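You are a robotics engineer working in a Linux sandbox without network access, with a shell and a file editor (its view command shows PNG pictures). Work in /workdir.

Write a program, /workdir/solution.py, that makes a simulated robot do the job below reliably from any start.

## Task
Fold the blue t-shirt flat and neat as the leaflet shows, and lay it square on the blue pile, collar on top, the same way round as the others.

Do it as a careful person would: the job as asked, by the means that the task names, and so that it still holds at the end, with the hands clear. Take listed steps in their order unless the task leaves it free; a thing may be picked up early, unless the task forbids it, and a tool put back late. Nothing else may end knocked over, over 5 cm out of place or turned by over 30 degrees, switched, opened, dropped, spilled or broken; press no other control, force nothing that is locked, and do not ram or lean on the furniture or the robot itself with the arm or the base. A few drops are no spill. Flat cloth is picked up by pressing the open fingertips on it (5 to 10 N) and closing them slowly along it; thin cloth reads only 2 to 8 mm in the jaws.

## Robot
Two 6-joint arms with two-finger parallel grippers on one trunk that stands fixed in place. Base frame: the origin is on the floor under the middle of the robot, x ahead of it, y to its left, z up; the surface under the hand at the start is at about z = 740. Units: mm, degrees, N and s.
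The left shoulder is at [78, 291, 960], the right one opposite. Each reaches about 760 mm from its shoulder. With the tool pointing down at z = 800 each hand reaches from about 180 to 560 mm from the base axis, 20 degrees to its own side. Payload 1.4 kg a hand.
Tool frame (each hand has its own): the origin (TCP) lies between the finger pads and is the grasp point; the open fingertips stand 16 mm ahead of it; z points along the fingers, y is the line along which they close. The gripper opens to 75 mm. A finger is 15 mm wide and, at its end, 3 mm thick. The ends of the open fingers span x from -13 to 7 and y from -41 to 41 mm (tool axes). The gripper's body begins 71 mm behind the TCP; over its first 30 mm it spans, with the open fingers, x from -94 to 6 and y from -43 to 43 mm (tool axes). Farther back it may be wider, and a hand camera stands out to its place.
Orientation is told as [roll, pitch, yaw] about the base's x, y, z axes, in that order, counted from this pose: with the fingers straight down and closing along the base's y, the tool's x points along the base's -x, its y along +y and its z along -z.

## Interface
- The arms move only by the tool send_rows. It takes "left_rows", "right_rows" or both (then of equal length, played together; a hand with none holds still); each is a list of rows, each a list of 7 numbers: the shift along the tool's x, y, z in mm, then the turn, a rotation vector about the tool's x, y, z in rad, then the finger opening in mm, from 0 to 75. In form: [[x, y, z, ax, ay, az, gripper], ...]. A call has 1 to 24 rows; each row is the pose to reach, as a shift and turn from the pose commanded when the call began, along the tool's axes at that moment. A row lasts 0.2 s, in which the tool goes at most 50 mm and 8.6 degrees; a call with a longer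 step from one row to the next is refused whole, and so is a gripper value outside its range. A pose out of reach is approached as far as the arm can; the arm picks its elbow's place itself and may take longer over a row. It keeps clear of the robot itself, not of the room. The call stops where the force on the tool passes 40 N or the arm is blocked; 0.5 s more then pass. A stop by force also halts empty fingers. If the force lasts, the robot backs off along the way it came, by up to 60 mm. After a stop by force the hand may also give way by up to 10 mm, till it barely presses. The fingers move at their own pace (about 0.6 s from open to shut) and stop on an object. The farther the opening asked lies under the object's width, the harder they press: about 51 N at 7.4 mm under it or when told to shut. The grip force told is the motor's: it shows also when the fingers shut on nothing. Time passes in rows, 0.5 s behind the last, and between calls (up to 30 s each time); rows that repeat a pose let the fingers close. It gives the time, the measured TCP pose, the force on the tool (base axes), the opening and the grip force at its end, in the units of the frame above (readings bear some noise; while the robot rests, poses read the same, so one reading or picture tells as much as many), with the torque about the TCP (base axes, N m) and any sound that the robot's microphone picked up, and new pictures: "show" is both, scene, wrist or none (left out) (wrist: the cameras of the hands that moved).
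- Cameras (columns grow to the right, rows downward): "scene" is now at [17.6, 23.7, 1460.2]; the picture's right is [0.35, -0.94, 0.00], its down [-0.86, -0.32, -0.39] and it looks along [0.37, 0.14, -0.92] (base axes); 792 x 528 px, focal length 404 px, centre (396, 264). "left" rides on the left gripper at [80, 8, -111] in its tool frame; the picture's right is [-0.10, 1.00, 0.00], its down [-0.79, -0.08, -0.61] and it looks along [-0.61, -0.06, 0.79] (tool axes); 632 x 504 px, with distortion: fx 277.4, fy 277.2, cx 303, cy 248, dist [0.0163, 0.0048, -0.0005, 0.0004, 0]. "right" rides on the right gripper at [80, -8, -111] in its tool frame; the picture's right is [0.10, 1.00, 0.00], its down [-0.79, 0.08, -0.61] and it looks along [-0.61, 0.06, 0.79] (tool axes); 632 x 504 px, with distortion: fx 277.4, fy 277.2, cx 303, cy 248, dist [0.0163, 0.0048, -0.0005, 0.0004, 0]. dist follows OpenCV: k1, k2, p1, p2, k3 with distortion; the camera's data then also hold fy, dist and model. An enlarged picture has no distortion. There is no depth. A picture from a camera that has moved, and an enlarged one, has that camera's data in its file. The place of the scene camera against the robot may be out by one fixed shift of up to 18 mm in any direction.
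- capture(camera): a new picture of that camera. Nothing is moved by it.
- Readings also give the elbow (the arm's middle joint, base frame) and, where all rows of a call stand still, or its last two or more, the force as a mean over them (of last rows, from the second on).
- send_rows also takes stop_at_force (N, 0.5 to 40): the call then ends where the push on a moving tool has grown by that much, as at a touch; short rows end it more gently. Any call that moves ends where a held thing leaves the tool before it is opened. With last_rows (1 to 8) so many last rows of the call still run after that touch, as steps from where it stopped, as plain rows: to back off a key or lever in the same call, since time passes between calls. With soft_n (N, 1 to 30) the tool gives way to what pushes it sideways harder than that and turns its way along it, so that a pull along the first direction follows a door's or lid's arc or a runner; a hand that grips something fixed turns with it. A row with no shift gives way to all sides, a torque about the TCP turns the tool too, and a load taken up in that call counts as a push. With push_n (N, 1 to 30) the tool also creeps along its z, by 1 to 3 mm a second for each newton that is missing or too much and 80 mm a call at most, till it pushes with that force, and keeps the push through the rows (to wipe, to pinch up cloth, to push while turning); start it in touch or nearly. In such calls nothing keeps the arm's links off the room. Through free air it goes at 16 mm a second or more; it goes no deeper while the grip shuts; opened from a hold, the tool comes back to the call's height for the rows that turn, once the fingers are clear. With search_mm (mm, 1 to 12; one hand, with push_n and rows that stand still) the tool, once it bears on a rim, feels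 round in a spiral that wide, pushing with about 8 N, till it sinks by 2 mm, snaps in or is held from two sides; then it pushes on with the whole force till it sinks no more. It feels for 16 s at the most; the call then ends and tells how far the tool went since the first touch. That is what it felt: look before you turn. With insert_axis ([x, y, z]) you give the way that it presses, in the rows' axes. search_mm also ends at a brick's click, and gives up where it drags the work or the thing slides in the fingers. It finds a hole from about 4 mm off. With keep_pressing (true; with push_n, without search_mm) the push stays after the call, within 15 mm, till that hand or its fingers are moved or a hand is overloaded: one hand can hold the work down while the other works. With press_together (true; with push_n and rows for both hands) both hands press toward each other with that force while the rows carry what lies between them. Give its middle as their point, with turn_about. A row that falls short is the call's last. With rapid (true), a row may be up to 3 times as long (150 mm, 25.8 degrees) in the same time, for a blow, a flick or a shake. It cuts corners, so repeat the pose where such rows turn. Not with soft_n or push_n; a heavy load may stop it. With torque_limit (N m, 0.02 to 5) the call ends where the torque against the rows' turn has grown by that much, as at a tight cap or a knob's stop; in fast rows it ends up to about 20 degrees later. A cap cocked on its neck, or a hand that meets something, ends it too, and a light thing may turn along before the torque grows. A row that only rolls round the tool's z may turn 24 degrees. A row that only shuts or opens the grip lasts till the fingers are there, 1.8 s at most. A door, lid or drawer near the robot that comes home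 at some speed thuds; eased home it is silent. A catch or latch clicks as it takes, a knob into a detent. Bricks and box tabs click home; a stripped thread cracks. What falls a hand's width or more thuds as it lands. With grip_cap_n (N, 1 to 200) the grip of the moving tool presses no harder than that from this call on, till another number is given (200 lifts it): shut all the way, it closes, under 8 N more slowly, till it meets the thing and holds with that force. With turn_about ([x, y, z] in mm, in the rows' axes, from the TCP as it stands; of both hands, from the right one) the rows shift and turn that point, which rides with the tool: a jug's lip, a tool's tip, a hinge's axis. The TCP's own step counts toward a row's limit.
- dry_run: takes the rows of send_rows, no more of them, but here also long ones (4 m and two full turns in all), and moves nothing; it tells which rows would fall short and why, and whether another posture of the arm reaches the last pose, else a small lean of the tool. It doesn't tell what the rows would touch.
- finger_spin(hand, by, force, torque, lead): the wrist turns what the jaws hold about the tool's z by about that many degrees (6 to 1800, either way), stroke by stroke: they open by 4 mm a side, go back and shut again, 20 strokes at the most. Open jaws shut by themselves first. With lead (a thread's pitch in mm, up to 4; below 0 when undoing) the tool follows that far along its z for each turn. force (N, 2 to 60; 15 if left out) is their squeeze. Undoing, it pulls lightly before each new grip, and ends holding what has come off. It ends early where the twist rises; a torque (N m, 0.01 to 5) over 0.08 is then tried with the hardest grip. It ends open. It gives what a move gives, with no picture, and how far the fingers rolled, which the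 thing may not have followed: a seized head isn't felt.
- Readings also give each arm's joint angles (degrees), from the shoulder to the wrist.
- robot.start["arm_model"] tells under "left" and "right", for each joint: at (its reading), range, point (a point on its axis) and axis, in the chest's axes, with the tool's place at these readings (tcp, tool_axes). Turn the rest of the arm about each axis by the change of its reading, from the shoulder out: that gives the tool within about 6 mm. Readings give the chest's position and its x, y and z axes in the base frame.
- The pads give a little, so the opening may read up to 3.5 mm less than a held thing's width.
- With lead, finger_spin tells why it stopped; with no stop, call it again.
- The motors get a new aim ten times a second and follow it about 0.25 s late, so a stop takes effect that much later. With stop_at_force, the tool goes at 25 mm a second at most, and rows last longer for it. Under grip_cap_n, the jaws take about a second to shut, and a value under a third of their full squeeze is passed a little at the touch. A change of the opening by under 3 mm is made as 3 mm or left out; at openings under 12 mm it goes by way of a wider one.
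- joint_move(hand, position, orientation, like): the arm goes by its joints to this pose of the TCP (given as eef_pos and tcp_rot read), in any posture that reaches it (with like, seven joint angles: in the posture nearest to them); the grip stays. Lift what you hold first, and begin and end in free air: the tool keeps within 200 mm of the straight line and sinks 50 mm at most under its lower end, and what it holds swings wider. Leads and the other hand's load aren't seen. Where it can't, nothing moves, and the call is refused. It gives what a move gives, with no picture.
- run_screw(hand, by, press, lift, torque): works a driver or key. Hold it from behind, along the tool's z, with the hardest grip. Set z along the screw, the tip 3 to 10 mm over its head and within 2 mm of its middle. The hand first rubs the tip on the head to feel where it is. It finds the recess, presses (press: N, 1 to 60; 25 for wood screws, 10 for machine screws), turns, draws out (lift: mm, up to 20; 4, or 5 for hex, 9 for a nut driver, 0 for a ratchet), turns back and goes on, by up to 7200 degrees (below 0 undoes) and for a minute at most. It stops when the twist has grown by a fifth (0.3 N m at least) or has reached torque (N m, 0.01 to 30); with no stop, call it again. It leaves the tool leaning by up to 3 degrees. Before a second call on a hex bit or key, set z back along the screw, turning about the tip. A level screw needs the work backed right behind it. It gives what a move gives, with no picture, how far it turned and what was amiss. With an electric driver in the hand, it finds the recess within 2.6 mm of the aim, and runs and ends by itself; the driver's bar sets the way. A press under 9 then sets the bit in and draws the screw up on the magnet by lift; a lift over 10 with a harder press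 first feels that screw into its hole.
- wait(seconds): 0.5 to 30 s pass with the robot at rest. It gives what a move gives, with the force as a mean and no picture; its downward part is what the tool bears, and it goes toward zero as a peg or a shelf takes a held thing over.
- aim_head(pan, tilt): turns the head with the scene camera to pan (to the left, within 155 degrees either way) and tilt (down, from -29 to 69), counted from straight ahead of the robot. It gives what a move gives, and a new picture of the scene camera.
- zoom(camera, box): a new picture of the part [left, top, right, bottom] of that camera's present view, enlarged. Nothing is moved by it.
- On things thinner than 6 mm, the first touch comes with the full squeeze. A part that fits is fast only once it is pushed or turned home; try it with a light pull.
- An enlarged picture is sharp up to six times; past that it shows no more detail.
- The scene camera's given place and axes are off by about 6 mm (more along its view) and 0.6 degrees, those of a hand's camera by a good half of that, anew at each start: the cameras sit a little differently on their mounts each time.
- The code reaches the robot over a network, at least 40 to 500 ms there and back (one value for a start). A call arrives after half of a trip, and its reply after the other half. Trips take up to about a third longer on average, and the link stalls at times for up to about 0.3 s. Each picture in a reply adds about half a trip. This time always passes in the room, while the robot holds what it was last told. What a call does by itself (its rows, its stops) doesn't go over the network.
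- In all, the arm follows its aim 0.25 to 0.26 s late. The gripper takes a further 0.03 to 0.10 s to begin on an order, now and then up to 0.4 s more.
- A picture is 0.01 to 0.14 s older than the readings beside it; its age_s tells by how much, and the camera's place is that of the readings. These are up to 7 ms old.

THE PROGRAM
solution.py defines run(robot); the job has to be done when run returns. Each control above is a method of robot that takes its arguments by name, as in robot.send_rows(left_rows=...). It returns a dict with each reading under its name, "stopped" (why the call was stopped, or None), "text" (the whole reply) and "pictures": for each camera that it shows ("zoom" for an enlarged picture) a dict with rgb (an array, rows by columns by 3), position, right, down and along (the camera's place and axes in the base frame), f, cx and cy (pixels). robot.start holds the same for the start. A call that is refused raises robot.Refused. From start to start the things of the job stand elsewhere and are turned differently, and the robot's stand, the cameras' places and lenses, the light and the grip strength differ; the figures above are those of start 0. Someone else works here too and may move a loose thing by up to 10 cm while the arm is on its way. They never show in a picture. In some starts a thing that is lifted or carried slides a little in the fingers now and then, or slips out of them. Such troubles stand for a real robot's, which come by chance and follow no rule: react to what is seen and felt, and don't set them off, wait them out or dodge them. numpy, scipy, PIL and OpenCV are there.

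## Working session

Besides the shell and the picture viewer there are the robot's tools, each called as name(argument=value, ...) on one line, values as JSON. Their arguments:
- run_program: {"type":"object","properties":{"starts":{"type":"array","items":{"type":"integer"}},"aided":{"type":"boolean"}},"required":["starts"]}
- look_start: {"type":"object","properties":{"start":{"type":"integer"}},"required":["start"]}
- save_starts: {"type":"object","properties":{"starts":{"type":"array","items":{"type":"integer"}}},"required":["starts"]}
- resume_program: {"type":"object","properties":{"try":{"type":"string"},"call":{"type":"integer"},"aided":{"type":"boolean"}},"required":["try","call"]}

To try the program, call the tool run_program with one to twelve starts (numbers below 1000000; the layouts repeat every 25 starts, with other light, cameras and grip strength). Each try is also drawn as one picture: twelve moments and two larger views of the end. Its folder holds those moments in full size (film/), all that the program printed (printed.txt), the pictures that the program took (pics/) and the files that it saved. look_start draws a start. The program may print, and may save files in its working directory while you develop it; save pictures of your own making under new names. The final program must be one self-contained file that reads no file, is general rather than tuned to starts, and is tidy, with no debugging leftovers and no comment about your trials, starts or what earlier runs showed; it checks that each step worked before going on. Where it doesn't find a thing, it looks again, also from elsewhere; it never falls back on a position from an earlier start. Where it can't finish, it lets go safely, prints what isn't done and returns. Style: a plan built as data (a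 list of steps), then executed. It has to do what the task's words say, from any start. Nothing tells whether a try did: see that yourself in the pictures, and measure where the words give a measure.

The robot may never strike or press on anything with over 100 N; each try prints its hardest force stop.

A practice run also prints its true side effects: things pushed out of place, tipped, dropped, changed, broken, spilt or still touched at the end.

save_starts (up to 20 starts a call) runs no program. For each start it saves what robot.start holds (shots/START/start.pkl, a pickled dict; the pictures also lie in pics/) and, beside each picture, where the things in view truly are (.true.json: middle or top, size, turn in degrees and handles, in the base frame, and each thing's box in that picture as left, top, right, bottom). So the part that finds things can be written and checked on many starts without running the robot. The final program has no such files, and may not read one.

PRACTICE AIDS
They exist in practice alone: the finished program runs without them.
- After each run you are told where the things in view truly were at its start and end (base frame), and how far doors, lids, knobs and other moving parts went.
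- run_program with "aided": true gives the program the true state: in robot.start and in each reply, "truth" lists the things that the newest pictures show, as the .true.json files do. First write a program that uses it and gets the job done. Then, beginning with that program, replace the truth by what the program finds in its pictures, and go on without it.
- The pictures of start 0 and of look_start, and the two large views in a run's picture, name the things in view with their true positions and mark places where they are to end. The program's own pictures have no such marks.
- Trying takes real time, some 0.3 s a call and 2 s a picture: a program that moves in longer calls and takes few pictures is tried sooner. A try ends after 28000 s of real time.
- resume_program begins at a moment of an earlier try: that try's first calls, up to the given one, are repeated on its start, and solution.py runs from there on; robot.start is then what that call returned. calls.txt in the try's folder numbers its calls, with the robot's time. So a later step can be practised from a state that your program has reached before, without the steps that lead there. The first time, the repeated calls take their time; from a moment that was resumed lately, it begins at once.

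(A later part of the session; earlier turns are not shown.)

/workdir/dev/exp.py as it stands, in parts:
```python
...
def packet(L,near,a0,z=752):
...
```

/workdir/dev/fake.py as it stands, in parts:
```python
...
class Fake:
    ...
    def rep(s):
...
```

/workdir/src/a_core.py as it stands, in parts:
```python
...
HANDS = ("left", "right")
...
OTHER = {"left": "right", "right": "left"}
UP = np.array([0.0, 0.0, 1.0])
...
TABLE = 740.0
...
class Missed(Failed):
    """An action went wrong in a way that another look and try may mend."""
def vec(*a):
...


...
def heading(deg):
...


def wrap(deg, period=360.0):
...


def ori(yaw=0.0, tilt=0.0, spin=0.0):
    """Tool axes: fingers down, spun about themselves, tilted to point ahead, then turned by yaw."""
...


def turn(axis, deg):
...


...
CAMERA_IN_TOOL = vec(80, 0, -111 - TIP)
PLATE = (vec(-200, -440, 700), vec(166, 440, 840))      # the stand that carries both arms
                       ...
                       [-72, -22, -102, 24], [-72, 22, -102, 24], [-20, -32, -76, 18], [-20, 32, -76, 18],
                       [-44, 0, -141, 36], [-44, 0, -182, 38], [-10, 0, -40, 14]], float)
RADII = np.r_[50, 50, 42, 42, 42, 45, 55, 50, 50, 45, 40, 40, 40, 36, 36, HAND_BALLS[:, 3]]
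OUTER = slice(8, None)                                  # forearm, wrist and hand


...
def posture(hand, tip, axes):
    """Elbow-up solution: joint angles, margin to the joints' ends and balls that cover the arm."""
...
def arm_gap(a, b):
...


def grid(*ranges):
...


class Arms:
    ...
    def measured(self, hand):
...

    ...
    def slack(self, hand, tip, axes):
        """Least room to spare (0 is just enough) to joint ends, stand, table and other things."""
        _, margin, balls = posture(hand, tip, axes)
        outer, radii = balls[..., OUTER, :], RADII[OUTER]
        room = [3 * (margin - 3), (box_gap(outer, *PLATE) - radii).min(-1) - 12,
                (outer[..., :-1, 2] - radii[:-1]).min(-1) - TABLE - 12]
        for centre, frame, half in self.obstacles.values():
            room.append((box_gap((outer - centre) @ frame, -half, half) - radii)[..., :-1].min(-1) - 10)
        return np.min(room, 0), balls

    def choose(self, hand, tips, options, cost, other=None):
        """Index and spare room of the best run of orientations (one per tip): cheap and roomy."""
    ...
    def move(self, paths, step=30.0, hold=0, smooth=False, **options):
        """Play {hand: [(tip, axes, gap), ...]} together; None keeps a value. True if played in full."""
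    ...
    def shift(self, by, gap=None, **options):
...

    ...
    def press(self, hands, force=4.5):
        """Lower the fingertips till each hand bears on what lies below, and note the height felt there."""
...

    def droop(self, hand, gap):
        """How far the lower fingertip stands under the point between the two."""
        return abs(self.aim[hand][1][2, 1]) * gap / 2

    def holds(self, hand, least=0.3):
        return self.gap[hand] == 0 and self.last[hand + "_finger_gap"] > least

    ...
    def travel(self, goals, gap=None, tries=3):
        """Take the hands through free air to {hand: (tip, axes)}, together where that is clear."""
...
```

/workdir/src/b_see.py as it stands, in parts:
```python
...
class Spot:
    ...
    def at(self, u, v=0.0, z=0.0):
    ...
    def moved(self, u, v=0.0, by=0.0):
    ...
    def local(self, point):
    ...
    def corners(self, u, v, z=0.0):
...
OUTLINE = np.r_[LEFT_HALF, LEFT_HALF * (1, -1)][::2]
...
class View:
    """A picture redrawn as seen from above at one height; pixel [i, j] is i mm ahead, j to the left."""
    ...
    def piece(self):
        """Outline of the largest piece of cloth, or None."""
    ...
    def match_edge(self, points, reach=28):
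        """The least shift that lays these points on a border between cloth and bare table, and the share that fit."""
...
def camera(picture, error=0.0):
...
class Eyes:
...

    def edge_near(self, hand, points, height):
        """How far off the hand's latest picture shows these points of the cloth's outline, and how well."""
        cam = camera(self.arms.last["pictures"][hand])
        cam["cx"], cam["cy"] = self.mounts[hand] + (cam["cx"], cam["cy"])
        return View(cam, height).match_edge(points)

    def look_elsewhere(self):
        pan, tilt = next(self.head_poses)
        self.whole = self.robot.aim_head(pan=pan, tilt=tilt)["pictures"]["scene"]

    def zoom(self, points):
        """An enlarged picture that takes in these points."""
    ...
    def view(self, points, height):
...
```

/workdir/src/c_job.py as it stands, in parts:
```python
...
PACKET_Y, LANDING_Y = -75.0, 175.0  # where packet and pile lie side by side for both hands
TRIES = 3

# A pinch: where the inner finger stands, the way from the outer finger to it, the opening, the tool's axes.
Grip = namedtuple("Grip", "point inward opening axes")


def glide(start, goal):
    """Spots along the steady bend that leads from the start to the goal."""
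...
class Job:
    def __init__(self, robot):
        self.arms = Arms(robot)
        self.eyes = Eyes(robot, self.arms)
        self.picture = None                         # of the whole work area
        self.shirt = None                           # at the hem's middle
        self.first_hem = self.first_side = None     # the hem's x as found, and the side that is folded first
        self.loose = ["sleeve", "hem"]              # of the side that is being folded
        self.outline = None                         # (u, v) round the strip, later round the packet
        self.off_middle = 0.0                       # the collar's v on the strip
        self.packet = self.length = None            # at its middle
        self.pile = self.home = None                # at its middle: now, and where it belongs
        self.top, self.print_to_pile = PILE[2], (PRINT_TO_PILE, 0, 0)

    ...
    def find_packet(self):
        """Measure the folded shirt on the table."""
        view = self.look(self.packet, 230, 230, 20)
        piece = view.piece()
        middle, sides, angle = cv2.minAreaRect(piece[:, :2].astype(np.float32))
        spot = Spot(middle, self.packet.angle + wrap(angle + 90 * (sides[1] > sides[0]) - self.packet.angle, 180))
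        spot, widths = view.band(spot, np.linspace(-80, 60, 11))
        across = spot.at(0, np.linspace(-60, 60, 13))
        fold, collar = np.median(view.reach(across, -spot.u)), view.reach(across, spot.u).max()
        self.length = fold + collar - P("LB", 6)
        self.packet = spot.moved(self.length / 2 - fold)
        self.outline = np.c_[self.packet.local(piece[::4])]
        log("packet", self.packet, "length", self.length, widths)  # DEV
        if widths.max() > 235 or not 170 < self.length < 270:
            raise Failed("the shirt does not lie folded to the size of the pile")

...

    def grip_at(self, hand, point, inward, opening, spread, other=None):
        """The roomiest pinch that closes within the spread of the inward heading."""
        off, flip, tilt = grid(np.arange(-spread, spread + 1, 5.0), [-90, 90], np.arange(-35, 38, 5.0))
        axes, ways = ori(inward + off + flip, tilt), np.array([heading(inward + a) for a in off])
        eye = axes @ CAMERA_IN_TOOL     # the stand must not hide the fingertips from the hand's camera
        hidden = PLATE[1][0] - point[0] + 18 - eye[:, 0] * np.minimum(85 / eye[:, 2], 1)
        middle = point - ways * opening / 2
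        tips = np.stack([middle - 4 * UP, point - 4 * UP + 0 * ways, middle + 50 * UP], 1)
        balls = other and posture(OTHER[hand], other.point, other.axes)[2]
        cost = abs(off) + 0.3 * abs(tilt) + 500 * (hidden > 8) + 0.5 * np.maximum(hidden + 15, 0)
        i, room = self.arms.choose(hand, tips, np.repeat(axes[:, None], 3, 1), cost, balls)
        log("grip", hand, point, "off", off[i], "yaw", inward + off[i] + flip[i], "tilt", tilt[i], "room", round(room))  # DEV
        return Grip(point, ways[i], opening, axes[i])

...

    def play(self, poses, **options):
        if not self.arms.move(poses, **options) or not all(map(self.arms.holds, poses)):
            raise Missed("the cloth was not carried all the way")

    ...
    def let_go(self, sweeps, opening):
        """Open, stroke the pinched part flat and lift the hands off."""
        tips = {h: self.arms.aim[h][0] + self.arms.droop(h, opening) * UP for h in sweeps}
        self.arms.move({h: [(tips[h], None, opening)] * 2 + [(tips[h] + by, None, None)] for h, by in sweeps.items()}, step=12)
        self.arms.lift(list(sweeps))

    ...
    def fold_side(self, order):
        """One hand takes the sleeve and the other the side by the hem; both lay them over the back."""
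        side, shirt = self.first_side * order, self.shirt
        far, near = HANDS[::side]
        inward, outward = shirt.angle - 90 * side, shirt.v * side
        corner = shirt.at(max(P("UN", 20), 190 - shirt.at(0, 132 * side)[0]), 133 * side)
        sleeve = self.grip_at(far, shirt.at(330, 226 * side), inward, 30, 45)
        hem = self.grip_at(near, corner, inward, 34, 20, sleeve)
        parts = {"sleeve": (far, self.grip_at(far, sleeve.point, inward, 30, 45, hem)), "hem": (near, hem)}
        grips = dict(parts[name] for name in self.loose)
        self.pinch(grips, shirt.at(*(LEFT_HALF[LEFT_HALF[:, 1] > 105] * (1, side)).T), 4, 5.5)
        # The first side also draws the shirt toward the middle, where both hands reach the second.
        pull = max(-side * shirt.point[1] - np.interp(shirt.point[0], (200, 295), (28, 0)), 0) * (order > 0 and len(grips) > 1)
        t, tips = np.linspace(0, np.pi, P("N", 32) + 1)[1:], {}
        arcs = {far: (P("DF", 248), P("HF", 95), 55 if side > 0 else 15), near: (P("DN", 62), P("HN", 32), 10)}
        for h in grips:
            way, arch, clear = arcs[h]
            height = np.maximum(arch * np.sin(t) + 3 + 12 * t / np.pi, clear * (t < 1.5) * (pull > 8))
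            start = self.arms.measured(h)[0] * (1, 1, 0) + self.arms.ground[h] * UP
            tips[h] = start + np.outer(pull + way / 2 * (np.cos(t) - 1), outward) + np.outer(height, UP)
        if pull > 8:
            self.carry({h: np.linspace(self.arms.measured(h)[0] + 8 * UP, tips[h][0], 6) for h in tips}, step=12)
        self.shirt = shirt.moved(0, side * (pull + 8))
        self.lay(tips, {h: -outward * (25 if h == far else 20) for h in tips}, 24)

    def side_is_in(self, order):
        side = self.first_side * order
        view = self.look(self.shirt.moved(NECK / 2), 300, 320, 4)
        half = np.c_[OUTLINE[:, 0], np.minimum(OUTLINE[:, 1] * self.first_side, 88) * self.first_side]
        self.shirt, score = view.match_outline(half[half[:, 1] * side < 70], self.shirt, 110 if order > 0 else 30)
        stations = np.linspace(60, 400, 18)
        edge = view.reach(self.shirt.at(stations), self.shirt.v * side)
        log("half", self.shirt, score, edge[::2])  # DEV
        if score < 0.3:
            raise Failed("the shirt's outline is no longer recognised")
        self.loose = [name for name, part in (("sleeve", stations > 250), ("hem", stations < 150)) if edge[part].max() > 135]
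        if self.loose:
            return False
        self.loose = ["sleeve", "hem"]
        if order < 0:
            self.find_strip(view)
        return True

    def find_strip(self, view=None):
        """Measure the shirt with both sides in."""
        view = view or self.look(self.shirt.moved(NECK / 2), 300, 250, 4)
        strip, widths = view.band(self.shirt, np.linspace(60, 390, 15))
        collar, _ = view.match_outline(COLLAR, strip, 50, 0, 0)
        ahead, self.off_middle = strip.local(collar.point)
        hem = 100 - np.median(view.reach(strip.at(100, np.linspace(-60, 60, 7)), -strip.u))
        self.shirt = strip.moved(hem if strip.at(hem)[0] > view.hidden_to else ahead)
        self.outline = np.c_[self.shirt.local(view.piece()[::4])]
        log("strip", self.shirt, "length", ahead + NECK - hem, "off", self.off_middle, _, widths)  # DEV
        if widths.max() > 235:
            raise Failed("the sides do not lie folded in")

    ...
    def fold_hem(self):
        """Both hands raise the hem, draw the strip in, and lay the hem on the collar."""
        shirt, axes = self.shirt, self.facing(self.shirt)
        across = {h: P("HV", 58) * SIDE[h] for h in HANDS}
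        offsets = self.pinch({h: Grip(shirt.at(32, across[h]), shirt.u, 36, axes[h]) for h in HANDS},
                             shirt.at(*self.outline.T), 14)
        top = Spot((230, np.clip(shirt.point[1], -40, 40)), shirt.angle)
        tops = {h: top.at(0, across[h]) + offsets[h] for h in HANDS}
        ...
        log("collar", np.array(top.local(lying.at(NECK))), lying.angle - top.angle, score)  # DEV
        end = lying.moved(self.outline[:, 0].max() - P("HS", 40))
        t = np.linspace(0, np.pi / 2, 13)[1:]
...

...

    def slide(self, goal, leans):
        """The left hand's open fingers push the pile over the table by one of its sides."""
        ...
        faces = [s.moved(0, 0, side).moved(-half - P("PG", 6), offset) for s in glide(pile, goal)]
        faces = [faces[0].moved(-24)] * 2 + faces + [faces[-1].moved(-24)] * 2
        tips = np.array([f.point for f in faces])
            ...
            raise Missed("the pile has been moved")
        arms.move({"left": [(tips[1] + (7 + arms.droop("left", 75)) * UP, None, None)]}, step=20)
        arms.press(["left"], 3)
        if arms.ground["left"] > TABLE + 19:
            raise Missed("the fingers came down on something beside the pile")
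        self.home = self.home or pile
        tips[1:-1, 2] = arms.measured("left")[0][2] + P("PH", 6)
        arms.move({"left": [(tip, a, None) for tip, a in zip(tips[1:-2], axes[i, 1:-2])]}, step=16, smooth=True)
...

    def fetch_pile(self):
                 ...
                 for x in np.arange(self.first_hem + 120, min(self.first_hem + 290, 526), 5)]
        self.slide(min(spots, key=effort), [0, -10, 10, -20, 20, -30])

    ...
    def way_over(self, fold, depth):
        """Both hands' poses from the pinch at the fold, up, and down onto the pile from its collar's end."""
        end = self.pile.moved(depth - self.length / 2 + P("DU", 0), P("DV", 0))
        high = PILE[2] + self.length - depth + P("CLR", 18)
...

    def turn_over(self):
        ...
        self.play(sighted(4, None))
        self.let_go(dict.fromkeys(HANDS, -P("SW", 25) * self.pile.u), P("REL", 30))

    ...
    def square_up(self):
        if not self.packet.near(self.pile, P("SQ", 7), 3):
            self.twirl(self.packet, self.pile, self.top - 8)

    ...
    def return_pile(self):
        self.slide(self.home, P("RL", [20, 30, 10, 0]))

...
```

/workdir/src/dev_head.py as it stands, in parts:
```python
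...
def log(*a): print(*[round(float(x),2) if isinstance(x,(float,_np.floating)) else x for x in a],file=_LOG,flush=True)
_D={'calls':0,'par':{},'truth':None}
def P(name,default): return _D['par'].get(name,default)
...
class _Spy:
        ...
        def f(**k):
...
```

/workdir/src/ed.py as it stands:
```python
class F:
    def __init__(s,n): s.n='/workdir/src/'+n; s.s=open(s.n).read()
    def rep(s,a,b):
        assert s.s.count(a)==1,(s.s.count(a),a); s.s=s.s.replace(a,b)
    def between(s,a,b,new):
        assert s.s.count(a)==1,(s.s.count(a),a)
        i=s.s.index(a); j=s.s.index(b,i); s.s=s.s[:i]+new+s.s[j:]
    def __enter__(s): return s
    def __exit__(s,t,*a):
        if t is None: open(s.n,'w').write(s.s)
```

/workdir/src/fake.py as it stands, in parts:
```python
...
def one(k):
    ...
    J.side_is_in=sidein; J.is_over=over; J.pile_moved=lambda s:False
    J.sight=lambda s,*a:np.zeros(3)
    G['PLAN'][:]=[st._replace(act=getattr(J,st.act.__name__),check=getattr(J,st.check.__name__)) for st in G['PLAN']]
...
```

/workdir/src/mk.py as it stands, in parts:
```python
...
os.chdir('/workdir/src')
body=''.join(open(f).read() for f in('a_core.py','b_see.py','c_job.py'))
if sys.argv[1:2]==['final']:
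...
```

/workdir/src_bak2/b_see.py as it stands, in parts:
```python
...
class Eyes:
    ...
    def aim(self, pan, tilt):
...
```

View /workdir/pics/m.png

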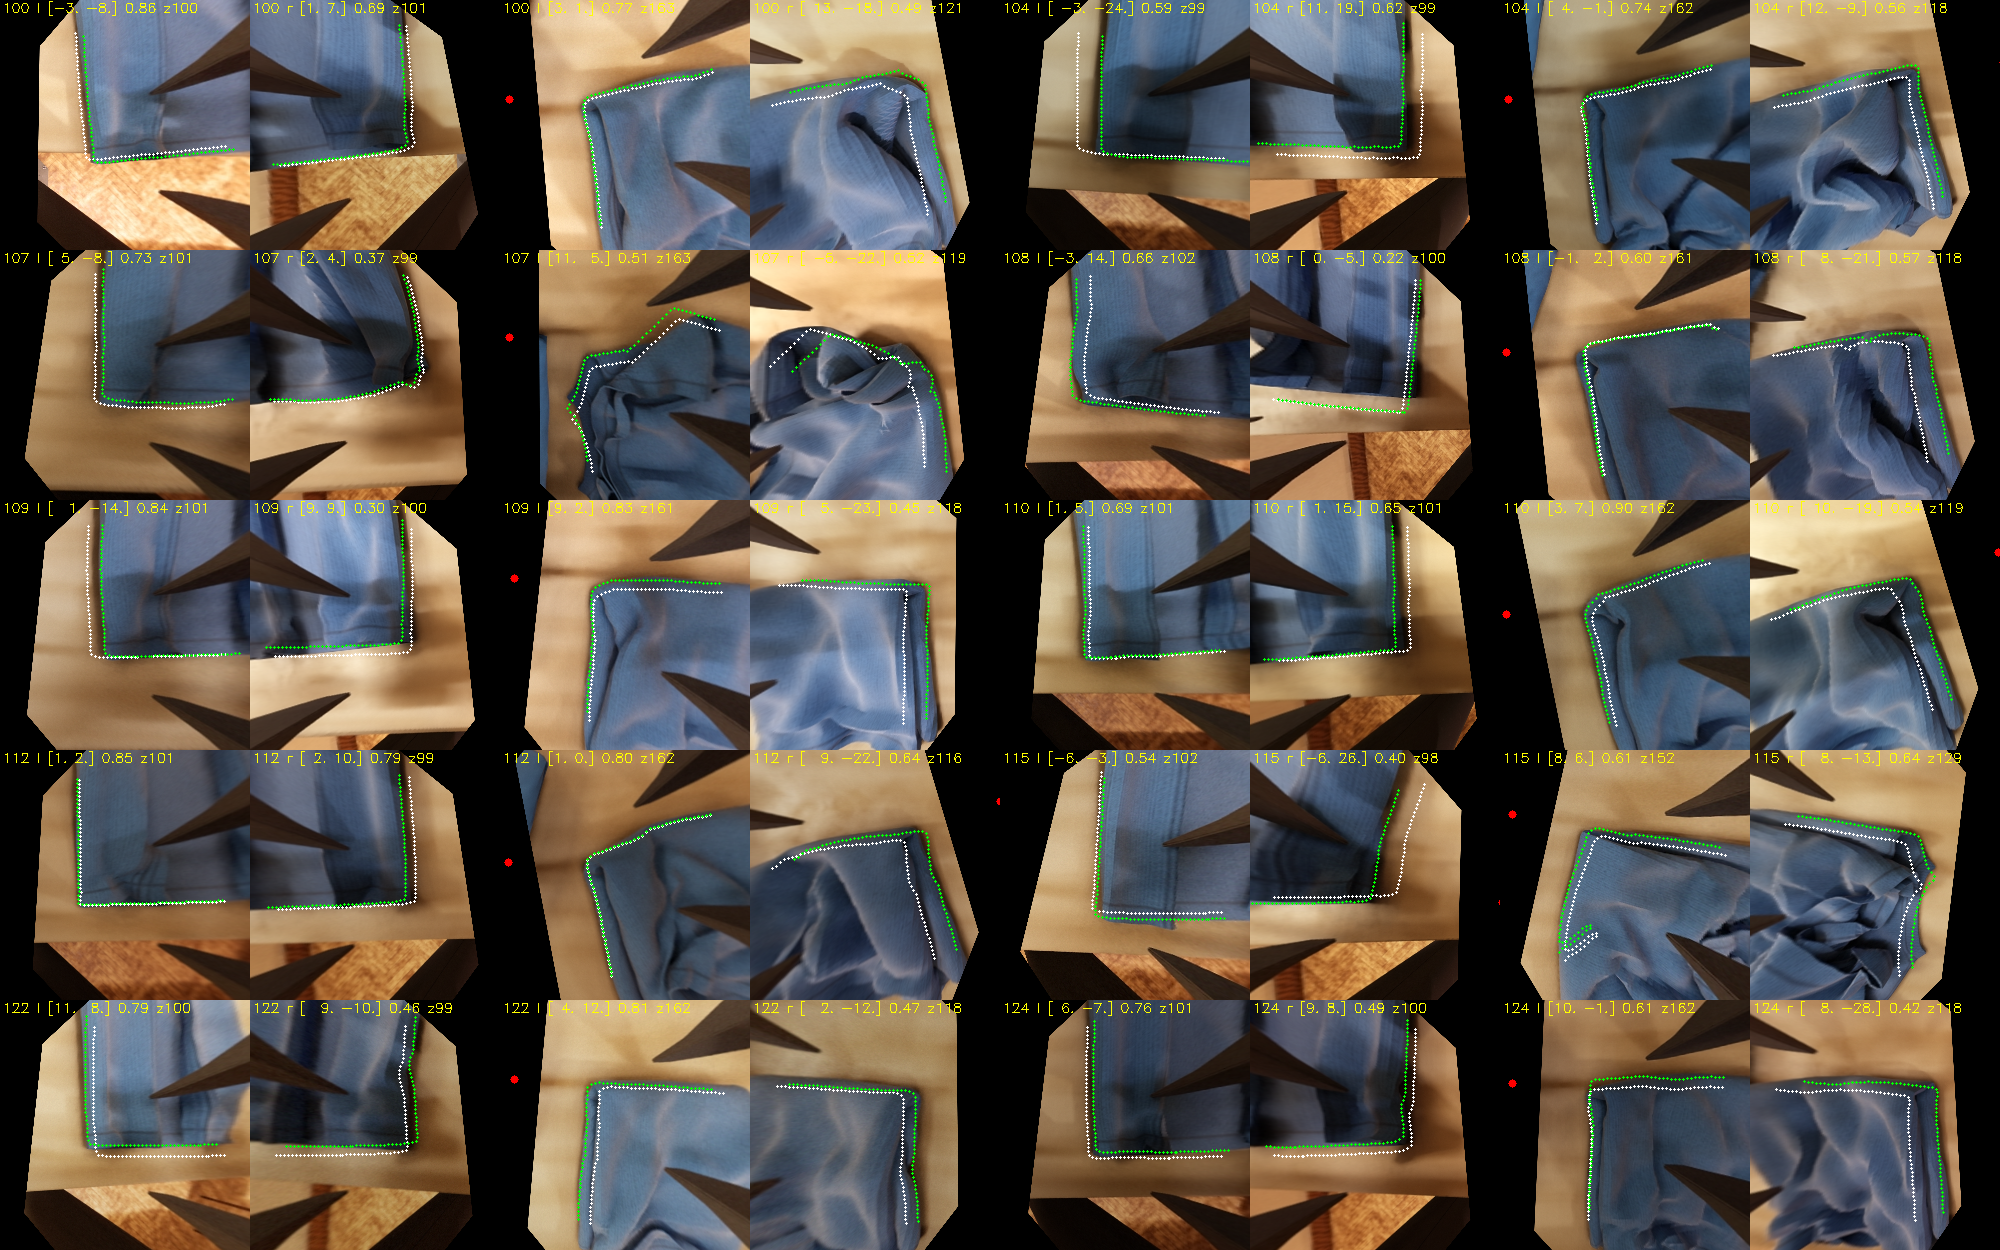

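```bash
cd /workdir/src; python3 pin.py 037 6,9 | cut -c1-150; for s in 104 112; do awk '/^STEP 6/{p=1} /^STEP 7/{p=0} p' ../runs/037_start$s/log.txt | grep -v "hardest press\|^zoom" | cut -c1-150 | tail -18; done
```

```text
100 6 l xy [251.  62.] z 748.0 meas 750.0 F 6.9 ori -85 30 0 -> F 4.2 err [-1. -4.  3.] gap 3.6
100 6 r xy [266. -39.] z 747.0 meas 748.8 F 6.2 ori 95 30 -0 -> F 3.9 err [-1.  3.  2.] gap 3.1
100 9 l xy [425.  -7.] z 744.0 meas 748.3 F 5.3 ori -79 15 -8 -> F 8.5 err [ 8. -1.  5.] gap 7.3
100 9 r xy [ 454. -145.] z 746.0 meas 748.8 F 5.3 ori 93 35 10 -> F 4.7 err [6. 4. 3.] gap 6.5
104 6 l xy [243.   3.] z 752.0 meas 755.7 F 21.2 ori -90 30 -0 -> F 8.1 err [-3. -2.  3.] gap 2.7
104 6 r xy [256. -70.] z 745.0 meas 746.6 F 5.6 ori 90 30 0 -> F 6.6 err [-6.  3.  2.] gap 3.8
104 9 l xy [402. -22.] z 744.0 meas 747.7 F 6.9 ori -77 15 -8 -> F 8.8 err [ 5. -1.  6.] gap 6.8
104 9 r xy [ 432. -148.] z 743.0 meas 746.5 F 5.4 ori 94 35 10 -> F 8.9 err [7. 8. 5.] gap 7.2
107 6 l xy [265.  90.] z 749.0 meas 750.7 F 8.1 ori -93 30 0 -> F 7.2 err [-4. -3.  2.] gap 4.8
107 6 r xy [256. -14.] z 745.0 meas 747.1 F 6.2 ori 88 30 -0 -> F 2.0 err [-2.  3.  2.] gap 2.0
107 9 l xy [443.  12.] z 742.0 meas 746.6 F 5.0 ori -83 15 -8 -> F 6.6 err [ 5. -1.  3.] gap 0.0
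107 9 r xy [ 436. -134.] z 741.0 meas 746.5 F 8.5 ori 88 35 11 -> F 7.7 err [6. 5. 5.] gap 6.2
107 9 l xy [439.  12.] z 739.0 meas 745.6 F 9.3 ori -84 15 -8 -> F 8.8 err [ 8. -2.  6.] gap 1.7
108 6 l xy [308. 103.] z 744.0 meas 746.4 F 8.7 ori -92 30 0 -> F 8.6 err [-4. -3.  3.] gap 5.5
108 6 r xy [307. -32.] z 738.0 meas 740.4 F 5.6 ori 88 30 -1 -> F 2.5 err [1. 2. 3.] gap 3.9
108 9 l xy [444.  17.] z 744.0 meas 746.4 F 6.4 ori -78 14 -8 -> F 7.2 err [8. 1. 3.] gap 7.0
108 9 r xy [ 474. -124.] z 741.0 meas 744.7 F 6.4 ori 94 35 10 -> F 5.0 err [7. 4. 5.] gap 8.2
109 6 l xy [261.  26.] z 751.0 meas 752.7 F 8.6 ori -90 30 1 -> F 5.3 err [-1. -4.  2.] gap 6.2
109 6 r xy [269. -68.] z 742.0 meas 745.8 F 8.4 ori 90 30 -0 -> F 3.6 err [-3.  4.  3.] gap 4.4
109 9 l xy [438. -23.] z 744.0 meas 748.6 F 8.2 ori -89 15 -8 -> F 11.5 err [ 7. -1.  7.] gap 8.2
109 9 r xy [ 430. -168.] z 740.0 meas 744.2 F 5.7 ori 82 35 10 -> F 1.7 err [8. 1. 1.] gap 5.6
110 6 l xy [251.  41.] z 744.0 meas 747.0 F 7.1 ori -88 30 0 -> F 5.7 err [-1. -6.  3.] gap 4.8
110 6 r xy [255. -65.] z 750.0 meas 751.7 F 6.6 ori 92 30 0 -> F 4.7 err [-1.  3.  2.] gap 3.7
110 9 l xy [432.  -2.] z 741.0 meas 746.2 F 6.4 ori -72 15 -8 -> F 11.6 err [ 7. -2.  7.] gap 8.8
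110 9 r xy [ 471. -143.] z 742.0 meas 747.8 F 6.5 ori 99 35 10 -> F 6.4 err [5. 5. 5.] gap 5.4
112 6 l xy [297.  62.] z 746.0 meas 748.1 F 5.9 ori -87 30 0 -> F 6.6 err [-2. -5.  3.] gap 5.3
112 6 r xy [303. -46.] z 747.0 meas 749.6 F 6.6 ori 92 30 0 -> F 3.7 err [-2.  2.  3.] gap 2.8
112 9 l xy [470.   1.] z 745.0 meas 747.7 F 5.9 ori -73 15 -8 -> F 6.8 err [ 8. -1.  5.] gap 7.3
112 9 r xy [ 508. -137.] z 743.0 meas 747.7 F 5.5 ori 99 35 10 -> F 7.5 err [5. 5. 6.] gap 7.8
115 6 l xy [249.  45.] z 746.0 meas 750.8 F 6.4 ori -98 30 0 -> F 5.0 err [-5. -1.  4.] gap 5.2
115 6 r xy [233. -40.] z 752.0 meas 756.7 F 20.8 ori 83 31 -1 -> F 17.8 err [-2.  8.  4.] gap 3.0
115 9 l xy [451. -29.] z 741.0 meas 747.8 F 3.9 ori -96 20 -9 -> F 7.0 err [ 7. -4.  9.] gap 6.7
115 9 r xy [ 431. -167.] z 747.0 meas 749.1 F 5.3 ori 76 29 9 -> F 2.4 err [4. 5. 0.] gap 4.4
122 6 l xy [260.  84.] z 742.0 meas 743.7 F 6.1 ori -90 30 0 -> F 4.3 err [-3. -4.  3.] gap 4.6
122 6 r xy [257. -50.] z 744.0 meas 746.4 F 6.9 ori 90 30 -0 -> F 2.7 err [-1.  4.  2.] gap 2.6
122 9 l xy [430.  -5.] z 744.0 meas 747.8 F 4.9 ori -89 15 -8 -> F 8.5 err [ 6. -2.  5.] gap 8.3
122 9 r xy [ 426. -149.] z 743.0 meas 746.6 F 6.4 ori 83 35 10 -> F 7.5 err [8. 6. 5.] gap 6.6
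124 6 l xy [265.  83.] z 747.0 meas 748.9 F 8.7 ori -91 30 -0 -> F 4.6 err [-3. -4.  2.] gap 4.7
124 6 r xy [266. -18.] z 748.0 meas 750.9 F 7.1 ori 89 30 -0 -> F 2.9 err [-2.  3.  2.] gap 4.7
124 9 l xy [438. -17.] z 742.0 meas 746.9 F 5.2 ori -86 15 -8 -> F 9.3 err [ 7. -2.  7.] gap 7.0
124 9 r xy [ 439. -164.] z 741.0 meas 743.6 F 4.8 ori 86 34 10 -> F 3.0 err [4. 3. 3.] gap 6.2
collar [319.4 -10.2] 1.68 0.92
course left [  0. -15.   0.] room 14
course right [ 15.   0. -15.] room 9
course left [  0. -15.   0.] room 9
  t=131.6 l aim [513.5 -10.  770. ] err [ 1.  -1.3  1.6] ori [-89.  31.  -0.] F [-2.2, 0.7, -0.4] gap 2.7
  t=131.6 r aim [530.1 -83.  770. ] err [-1.2 -0.8  2.8] ori [65. 43. 23.] F [-1.8, 0.3, 0.8] gap 3.4
  t=133.6 l aim [538.5  -9.5 770. ] err [ 2.3 -0.5  1.9] ori [-89.  30.   1.] F [-3.5, 0.9, 0.5] gap 23.6
  t=133.6 r aim [555.1 -82.4 773.3] err [1.  0.2 2.1] ori [65. 43. 22.] F [1.6, -0.5, -0.6] gap 23.6
course left [ 0.  0. 15.] room 26
course right [15.  0.  0.] room 16
course left [ 0.  0. 15.] room 19
  t=135.4 l aim [538.5  -9.5 825. ] err [0.6 1.9 1.4] ori [-74.  30.   0.] F [-1.8, 1.5, -0.4] gap 23.6
  t=135.4 r aim [555.1 -82.4 828.3] err [ 0.1 -0.6 -1.7] ori [56. 56. 34.] F [2.6, -0.8, -0.5] gap 23.6
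  t=140.4 l aim [130. 520. 965.] err [-1.2 -0.3 -1.1] ori [60. -0. -0.] F [0.7, 1.7, 0.8] gap 23.6
  t=140.4 r aim [ 130. -520.  965.] err [ 1.  -0.3 -0.2] ori [-60.   0.   0.] F [-0.2, -0.3, 0.3] gap 23.6
  TRUTH c [447.0, -38.0, 753.0] own [[577.0, -101.0, 752.0], [532.0, 22.0, 748.0], [480.0, -50.0, 751.0], [459.0, -8.0, 751.0]] top 790.0 neck [549.0,
  TRUTH pile [464.0, 295.0, 771.0] -27.0 0
packet Spot((441.8,-44.1),2.0) length 193.0 [201. 204. 203. 204. 206. 208. 208. 209. 209. 211. 209.]
collar [330.3  -9.9] -1.8 0.56
course left [  0. -15.   0.] room 39
course right [  0. -15.   0.] room 9
course left [  0. -15.   0.] room 9
  t=100.3 l aim [526.5  65.8 770. ] err [-0.7 -0.7  0.5] ori [-89.  30.  -0.] F [-0.4, 0.1, 0.1] gap 3.1
  t=100.3 r aim [528.9 -42.2 770. ] err [-1.   0.2  2.5] ori [91. 30. -0.] F [0.8, 0.6, 0.5] gap 2.8
  t=102.5 l aim [551.5  66.1 770. ] err [ 0.1 -0.9  0.1] ori [-89.  30.   0.] F [-3.1, 1.0, 0.4] gap 24.1
  t=102.5 r aim [553.9 -41.9 770. ] err [1.  0.2 2.2] ori [91. 30. -1.] F [-3.1, -0.1, -0.1] gap 23.8
course left [0. 0. 0.] room 20
course right [15.  0.  0.] room 17
course left [0. 0. 0.] room 17
  t=104.0 l aim [551.5  66.1 825. ] err [-0.7  0.2 -2.6] ori [-89.  30.  -0.] F [-1.6, 0.2, -0.8] gap 24.1
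  t=104.0 r aim [553.9 -41.9 825. ] err [-0.7 -0.1 -0.8] ori [91. 44. -0.] F [2.7, 0.7, -0.3] gap 23.8
  t=109.1 l aim [130. 520. 965.] err [ 1.5  0.8 -1.2] ori [60.  0. -0.] F [0.0, 0.8, 1.4] gap 24.1
  t=109.1 r aim [ 130. -520.  965.] err [-0.6 -1.3 -0.4] ori [-60.   0.   0.] F [0.2, -0.3, -0.2] gap 23.8
  TRUTH c [447.0, 6.0, 753.0] own [[564.0, -43.0, 753.0], [561.0, 69.0, 755.0], [472.0, -20.0, 757.0], [479.0, 36.0, 752.0]] top 795.0 neck [557.0, 6.
  TRUTH pile [468.0, 488.0, 771.0] 30.0 0
packet Spot((447.0,8.8),-1.2) length 209.0 [191. 190. 188. 193. 193. 194. 196. 197. 195. 195. 195.]
```

```bash
cd /workdir; cp -r src src_bak3; cd src; python3 - <<'E'
from ed import F
with F('a_core.py') as f:
    f.rep('''[-44, 0, -141, 36], [-44, 0, -182, 38], [-10, 0, -40, 14]], float)
RADII = np.r_[50, 50, 42, 42, 42, 45, 55, 50,''','''[-44, 0, -141, 36], [-44, 0, -182, 38], [-44, 0, -87, 41], [-10, 0, -40, 14]], float)
RADII = np.r_[50, 50, 42, 42, 42, 48, 68, 55,''')
    f.rep('''OUTER = slice(8, None)                                  # forearm, wrist and hand
''','''OUTER = slice(8, None)                                  # forearm, wrist and hand; the last two cover the fingers
''')
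    f.rep("(outer[..., :-1, 2] - radii[:-1]).min(-1) - TABLE - 12]","(outer[..., 2] - radii)[..., :-2].min(-1) - TABLE - 12]")
    f.rep("- radii)[..., :-1].min(-1) - 10)","- radii)[..., :-2].min(-1) - 10)")
    f.between('    def droop(self, hand, gap):','    def holds(','''    def droop(self, hand, gap):
        """How far the lowest corner of the fingertips stands under the point between them."""
        x, y, _ = self.aim[hand][1][2]
        return max(13 * x, -7 * x) + abs(y) * gap / 2

''')
with F('b_see.py') as f:
    f.between('    def edge_near(','    def look_elsewhere','''    def from_hand(self, hand, picture, height):
        cam = camera(picture)
        cam["cx"], cam["cy"] = self.mounts[hand] + (cam["cx"], cam["cy"])
        return View(cam, height)

''')
with F('c_job.py') as f:
    f.rep('''TRIES = 3
''','''SPREAD = {"sleeve": (330, 226), "hem": (20, 133)}       # (u, v) of the pinches on a side that lies spread out
TRIES = 3
''')
    f.rep('''Grip = namedtuple("Grip", "point inward opening axes")
''','''class Grip(namedtuple("Grip", "point inward opening axes")):
    def middle(self, height):
        return self.point - self.inward * self.opening / 2 + height * UP

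    def leaning(self, by):
        """The same with the outer finger lower, so that it bears on the cloth and gathers it."""
        return self._replace(axes=turn(np.cross(self.inward, UP), by) @ self.axes)
''')
    f.rep('''

# A pinch: where the inner finger stands, the way from the outer finger to it, the opening, the tool's axes.
class Grip(namedtuple("Grip", "point inward opening axes")):
''','''


class Grip(namedtuple("Grip", "point inward opening axes")):
    """A pinch: where the inner finger stands, the way from the outer finger to it, the opening, the tool's axes."""

''')
    f.rep('''        self.loose = ["sleeve", "hem"]              # of the side that is being folded
        self.outline = None                         # (u, v) round the strip, later round the packet
''','''        self.loose = SPREAD                         # what is still to fold in on the present side
        self.outline = OUTLINE                      # (u, v) round the shirt, later round the packet
''')
    f.rep("wrap(angle + 90 * (sides[1] > sides[0]) - self.packet.angle, 180))","wrap(angle - self.packet.angle, 90))")
    f.rep("middle, sides, angle = cv2.minAreaRect","middle, _, angle = cv2.minAreaRect")
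    f.between('    def grip_at(','    def play(','''    def grip_at(self, hand, point, inward, opening, spread, ahead, other=None):
        """The roomiest pinch that closes within the spread of the inward heading and points about so far ahead."""
        off, flip, tilt = grid(np.arange(-spread, spread + 1, 5.0), [-90, 90], np.arange(-35, 38, 5.0))
        axes, ways = ori(inward + off + flip, tilt), np.array([heading(inward + a) for a in off])
        eye = axes @ CAMERA_IN_TOOL     # the stand must not hide the fingertips from the hand's camera
        hidden = PLATE[1][0] - point[0] + 18 - eye[:, 0] * np.minimum(85 / eye[:, 2], 1)
        middle = point - ways * opening / 2
        tips = np.stack([middle - 4 * UP, point - 4 * UP + 0 * ways, middle + 50 * UP], 1)
        balls = other and posture(OTHER[hand], other.point, other.axes)[2]
        cost = (abs(off) + 0.3 * abs(tilt * np.sign(axes[:, 0, 0]) + ahead)
                + 500 * (hidden > 8) + 0.5 * np.maximum(hidden + 15, 0))
        i, room = self.arms.choose(hand, tips, np.repeat(axes[:, None], 3, 1), cost, balls)
        log("grip", hand, point, "off", off[i], "yaw", inward + off[i] + flip[i], "tilt", tilt[i], "gap", other and round(arm_gap(posture(hand, point, axes[i])[2], balls)), "room", round(room))  # DEV
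        return Grip(point, ways[i], opening, axes[i]).leaning(P("GL", 3))

    def sight(self, hand, grip, picture, outline, height):
        """The pinch moved to where the hand's own picture shows the cloth, but clear of the robot's stand."""
        near = outline[np.linalg.norm(outline - grip.point, axis=1) < 105]
        offset, score = self.eyes.from_hand(hand, picture, height).match_edge(near) if len(near) else (None, 0)
        log("sighted", hand, offset, score, "h", height)  # DEV
        _D.setdefault("sights", []).append((hand, grip.point, outline, height, picture, self.eyes.mounts)); _pk.dump(_D["sights"], open("sights.pkl", "wb"))  # DEV
        if score < 0.12:
            raise Missed("the cloth's edge is not where it was seen")
        offsets = offset + np.outer(np.arange(0, 25, 2), (1, 0, 0))
        room = self.arms.slack(hand, grip.middle(-4) + offsets, grip.axes)[0]
        return grip._replace(point=grip.point + offsets[np.argmax(room >= min(room.max(), 0))])

    def set_down(self, grips, thickness, force):
        """Press the open fingertips on the cloth."""
        arms = self.arms
        heights = (thickness + 14, thickness + 14, 8 + thickness / 5)
        arms.move({h: [(g.middle(z + arms.droop(h, g.opening)), g.axes, g.opening) for z in heights] for h, g in grips.items()})
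        arms.press(grips, force)

    def close(self, grips):
        """Draw the outer fingers along the table to the inner ones."""
        arms, shares = self.arms, np.minimum(np.arange(1, 10) / 7, 1)
        ways = {h: g.inward * g.opening / 2 + (arms.droop(h, 0) - arms.droop(h, g.opening)) * UP for h, g in grips.items()}
        arms.move({h: [(arms.aim[h][0] + ways[h] * s, None, g.opening * (1 - s)) for s in shares] for h, g in grips.items()})

    def pinch(self, planned, outline, thickness, force=4.5):
        """Take the cloth by its edge. Gives how far from the plan each hand found it."""
        arms = self.arms
        arms.travel({h: (g.middle(thickness + 50), g.axes) for h, g in planned.items()}, dict.fromkeys(planned, 75))
        arms.move({h: [(g.middle(thickness + 16 + arms.droop(h, 75)), None, None)] for h, g in planned.items()}, show="wrist")
        pictures = arms.last["pictures"]
        first = {h: self.sight(h, g, pictures[h], outline, 3) for h, g in planned.items()}
        self.set_down(first, thickness, force)
        # The pictures are slanted, so they tell more once the table's height has been felt.
        grips = {h: self.sight(h, g, pictures[h], outline, arms.ground[h] - TABLE + 1) for h, g in planned.items()}
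        astray = [h for h in grips if np.linalg.norm(grips[h].point - first[h].point) > 4]
        empty = list(grips)
        for lean, more, least in ((0, 0, 1.8), (4, 2.5, 1.5), (-3, 5, 0.8)):
            if astray:
                arms.shift(dict.fromkeys(astray, 22 * UP), gap=25)
                self.set_down({h: grips[h].leaning(lean) for h in astray}, thickness, force + more)
            self.close({h: grips[h] for h in empty})
            astray = empty = [h for h in empty if not arms.holds(h, least)]
            if not empty:
                return {h: grips[h].point - planned[h].point for h in grips}
            log("MISSED", empty)  # DEV
        raise Missed("the cloth could not be pinched")

''')
    f.rep("tips = {h: self.arms.aim[h][0] + self.arms.droop(h, opening) * UP for h in sweeps}","tips = {h: self.arms.aim[h][0] + (self.arms.droop(h, opening) - self.arms.droop(h, 0)) * UP for h in sweeps}")
    f.between('        corner = shirt.at(max(P("UN"','        # The first side also draws','''        spots = {**SPREAD, **self.loose}
        (u, v), cuff = spots["hem"], shirt.at(*spots["sleeve"] * vec(1, side))
        corner = shirt.at(max(u, 190 - shirt.at(0, v * side)[0]), v * side)
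        hem = self.grip_at(near, corner, inward, 34, 20, 0, self.grip_at(far, cuff, inward, 30, 45, 18))
        parts = {"sleeve": (far, self.grip_at(far, cuff, inward, 30, 45, 18, hem)), "hem": (near, hem)}
        grips = dict(parts[name] for name in self.loose)
        self.pinch(grips, shirt.at(*self.outline[self.outline[:, 1] * side > 105].T), 4, 5.5)
''')
    f.rep('''        arcs = {far: (P("DF", 248), P("HF", 95), 55 if side > 0 else 15), near: (P("DN", 62), P("HN", 32), 10)}
''','''        arcs = {far: (2 * (spots["sleeve"][1] - P("LF", 97)), P("HF", 95), 55 if side > 0 else 15),
                near: (2 * (v - P("LN", 97.5)), P("HN", 34), 10)}
''')
    f.rep("start = self.arms.measured(h)[0] * (1, 1, 0) + self.arms.ground[h] * UP","start = self.arms.measured(h)[0] * (1, 1, 0) + (self.arms.ground[h] + self.arms.droop(h, 0)) * UP")
    f.between('        self.loose = [name for name, part in','    def find_strip','''        widest = np.argmax(edge * (stations > 250))
        found = {"sleeve": (stations[widest], edge[widest] - 28), "hem": (30, edge[:5].max() - 31)}
        if loose := {name: spot for name, spot in found.items() if spot[1] > 105}:
            seen = view.piece()[::4]
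            self.loose = loose
            self.outline = np.r_[np.c_[self.shirt.local(seen[seen[:, 0] > view.hidden_to])], OUTLINE[OUTLINE[:, 0] == 0]]
            return False
        self.loose, self.outline = SPREAD, OUTLINE
        if order < 0:
            self.find_strip(view)
        return True

''')
    f.rep('''Grip(shirt.at(32, across[h]), shirt.u, 36, axes[h]) for''','''Grip(shirt.at(32, across[h]), shirt.u, 36, axes[h]).leaning(P("HL", 6)) for''')
    f.rep('P("HV", 58)','P("HV", 64)'); f.rep('P("HS", 40)','P("HS", 52)')
    f.rep("def slide(self, goal, leans):","def slide(self, goal, leans, clearance):")
    f.rep("faces = [faces[0].moved(-24)] * 2 + faces","faces = [faces[0].moved(-clearance)] * 2 + faces")
    f.rep('(7 + arms.droop("left", 75))','(8 + arms.droop("left", 75))')
    f.rep('TABLE + 19:','TABLE + 13:'); f.rep('P("PH", 6)','P("PH", 4)')
    f.rep("[0, -10, 10, -20, 20, -30])","[0, -10, 10, -20, 20, -30], 24)")
    f.rep('P("RL", [20, 30, 10, 0]))','P("RL", [20, 30, 10, 0]), 48)')
    f.rep('P("DU", 0)','P("DU", -6)')
    f.rep('''        self.let_go(dict.fromkeys(HANDS, -P("SW"''','''        self.arms.shift(dict.fromkeys(HANDS, 0 * UP), show="wrist"); self.eyes.zoom(self.pile.corners(190, 190))  # DEV
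        self.let_go(dict.fromkeys(HANDS, -P("SW"''')
    f.rep('P("SQ", 7), 3)','P("SQ", 100), 30)')
E
grep -n "offsets\|sight" c_job.py | head -30; sed -i 's/J.sight=lambda s,\*a:np.zeros(3)/J.sight=lambda s,h,g,*a:g/' fake.py; python3 mk.py; timeout 560 python3 fake.py
```

```text
111:        raise Failed("the shirt is not in sight")
126:        raise Failed("the pile is not in sight")
169:    def sight(self, hand, grip, picture, outline, height):
173:        log("sighted", hand, offset, score, "h", height)  # DEV
174:        _D.setdefault("sights", []).append((hand, grip.point, outline, height, picture, self.eyes.mounts)); _pk.dump(_D["sights"], open("sights.pkl", "wb"))  # DEV
177:        offsets = offset + np.outer(np.arange(0, 25, 2), (1, 0, 0))
178:        room = self.arms.slack(hand, grip.middle(-4) + offsets, grip.axes)[0]
179:        return grip._replace(point=grip.point + offsets[np.argmax(room >= min(room.max(), 0))])
200:        first = {h: self.sight(h, g, pictures[h], outline, 3) for h, g in planned.items()}
203:        grips = {h: self.sight(h, g, pictures[h], outline, arms.ground[h] - TABLE + 1) for h, g in planned.items()}
400:        offsets = self.pinch({h: Grip(shirt.at(32, across[h]), shirt.u, 36, axes[h]).leaning(P("HL", 6)) for h in HANDS},
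403:        tops = {h: top.at(0, across[h]) + offsets[h] for h in HANDS}
495:        def sighted(first, last):
496:            return {h: [(tip + offsets[h], axes, None) for tip, axes in poses[h][first:last]] for h in HANDS}
499:        offsets = self.pinch({h: Grip(poses[h][1][0], -fold.u, opening, poses[h][1][1]) for h in HANDS},
501:        self.play(sighted(2, 5), step=25, hold=1)
504:        self.play(sighted(4, None))
0 t 231 cpu 2 {} {}
1 t 233 cpu 3 {} {}
2 t 258 cpu 3 {('right joint', 60): -5.7} {}
3 t 237 cpu 3 {} {}
4 t 244 cpu 3 {('left joint', 40): -3.8, ('left joint', 50): -9.7} {}
5 t 238 cpu 3 {('left joint', 40): -3.4, ('left joint', 50): -0.3} {'2course': -1.0}
6 t 252 cpu 3 {('left joint', 60): -4.8} {'2course': -8.0}
7 t 259 cpu 3 {('right joint', 60): -4.4, ('right joint', 70): -0.9} {'2course': -10.0}
8 t 227 cpu 2 {('right joint', 40): -2.2, ('right joint', 50): -1.2} {'9abreast': -2.0}
9 t 254 cpu 3 {('left joint', 60): -4.6} {'2course': -8.0}
10 t 243 cpu 3 {('left joint', 40): -1.3, ('left joint', 50): -4.0} {}
11 t 235 cpu 3 {} {}
12 t 226 cpu 2 {('right joint', 40): -1.0} {'9abreast': -2.0}
13 t 259 cpu 3 {('right joint', 60): -4.6} {'2course': -1.0, '4course': -1.0}
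14 t 217 cpu 2 {('right joint', 40): -1.0} {'9abreast': -2.0}
15 t 239 cpu 2 {('left joint', 40): -10.3, ('left joint', 50): -1.4} {}
16 t 235 cpu 2 {} {}
17 t 217 cpu 2 {('right joint', 40): -2.2} {}
18 t 242 cpu 3 {('right joint', 40): -3.9} {}
19 t 258 cpu 3 {('left joint', 60): -4.6, ('left joint', 70): -1.9, ('left plate', 220): -2.7} {}
20 t 254 cpu 3 {('left joint', 60): -4.6, ('left joint', 70): -1.4} {}
21 t 233 cpu 2 {} {}
22 t 224 cpu 2 {} {}
23 t 259 cpu 3 {('right joint', 60): -3.8} {'2course': -8.0}
24 t 243 cpu 3 {('right joint', 40): -3.5, ('right joint', 50): -1.8} {}
```

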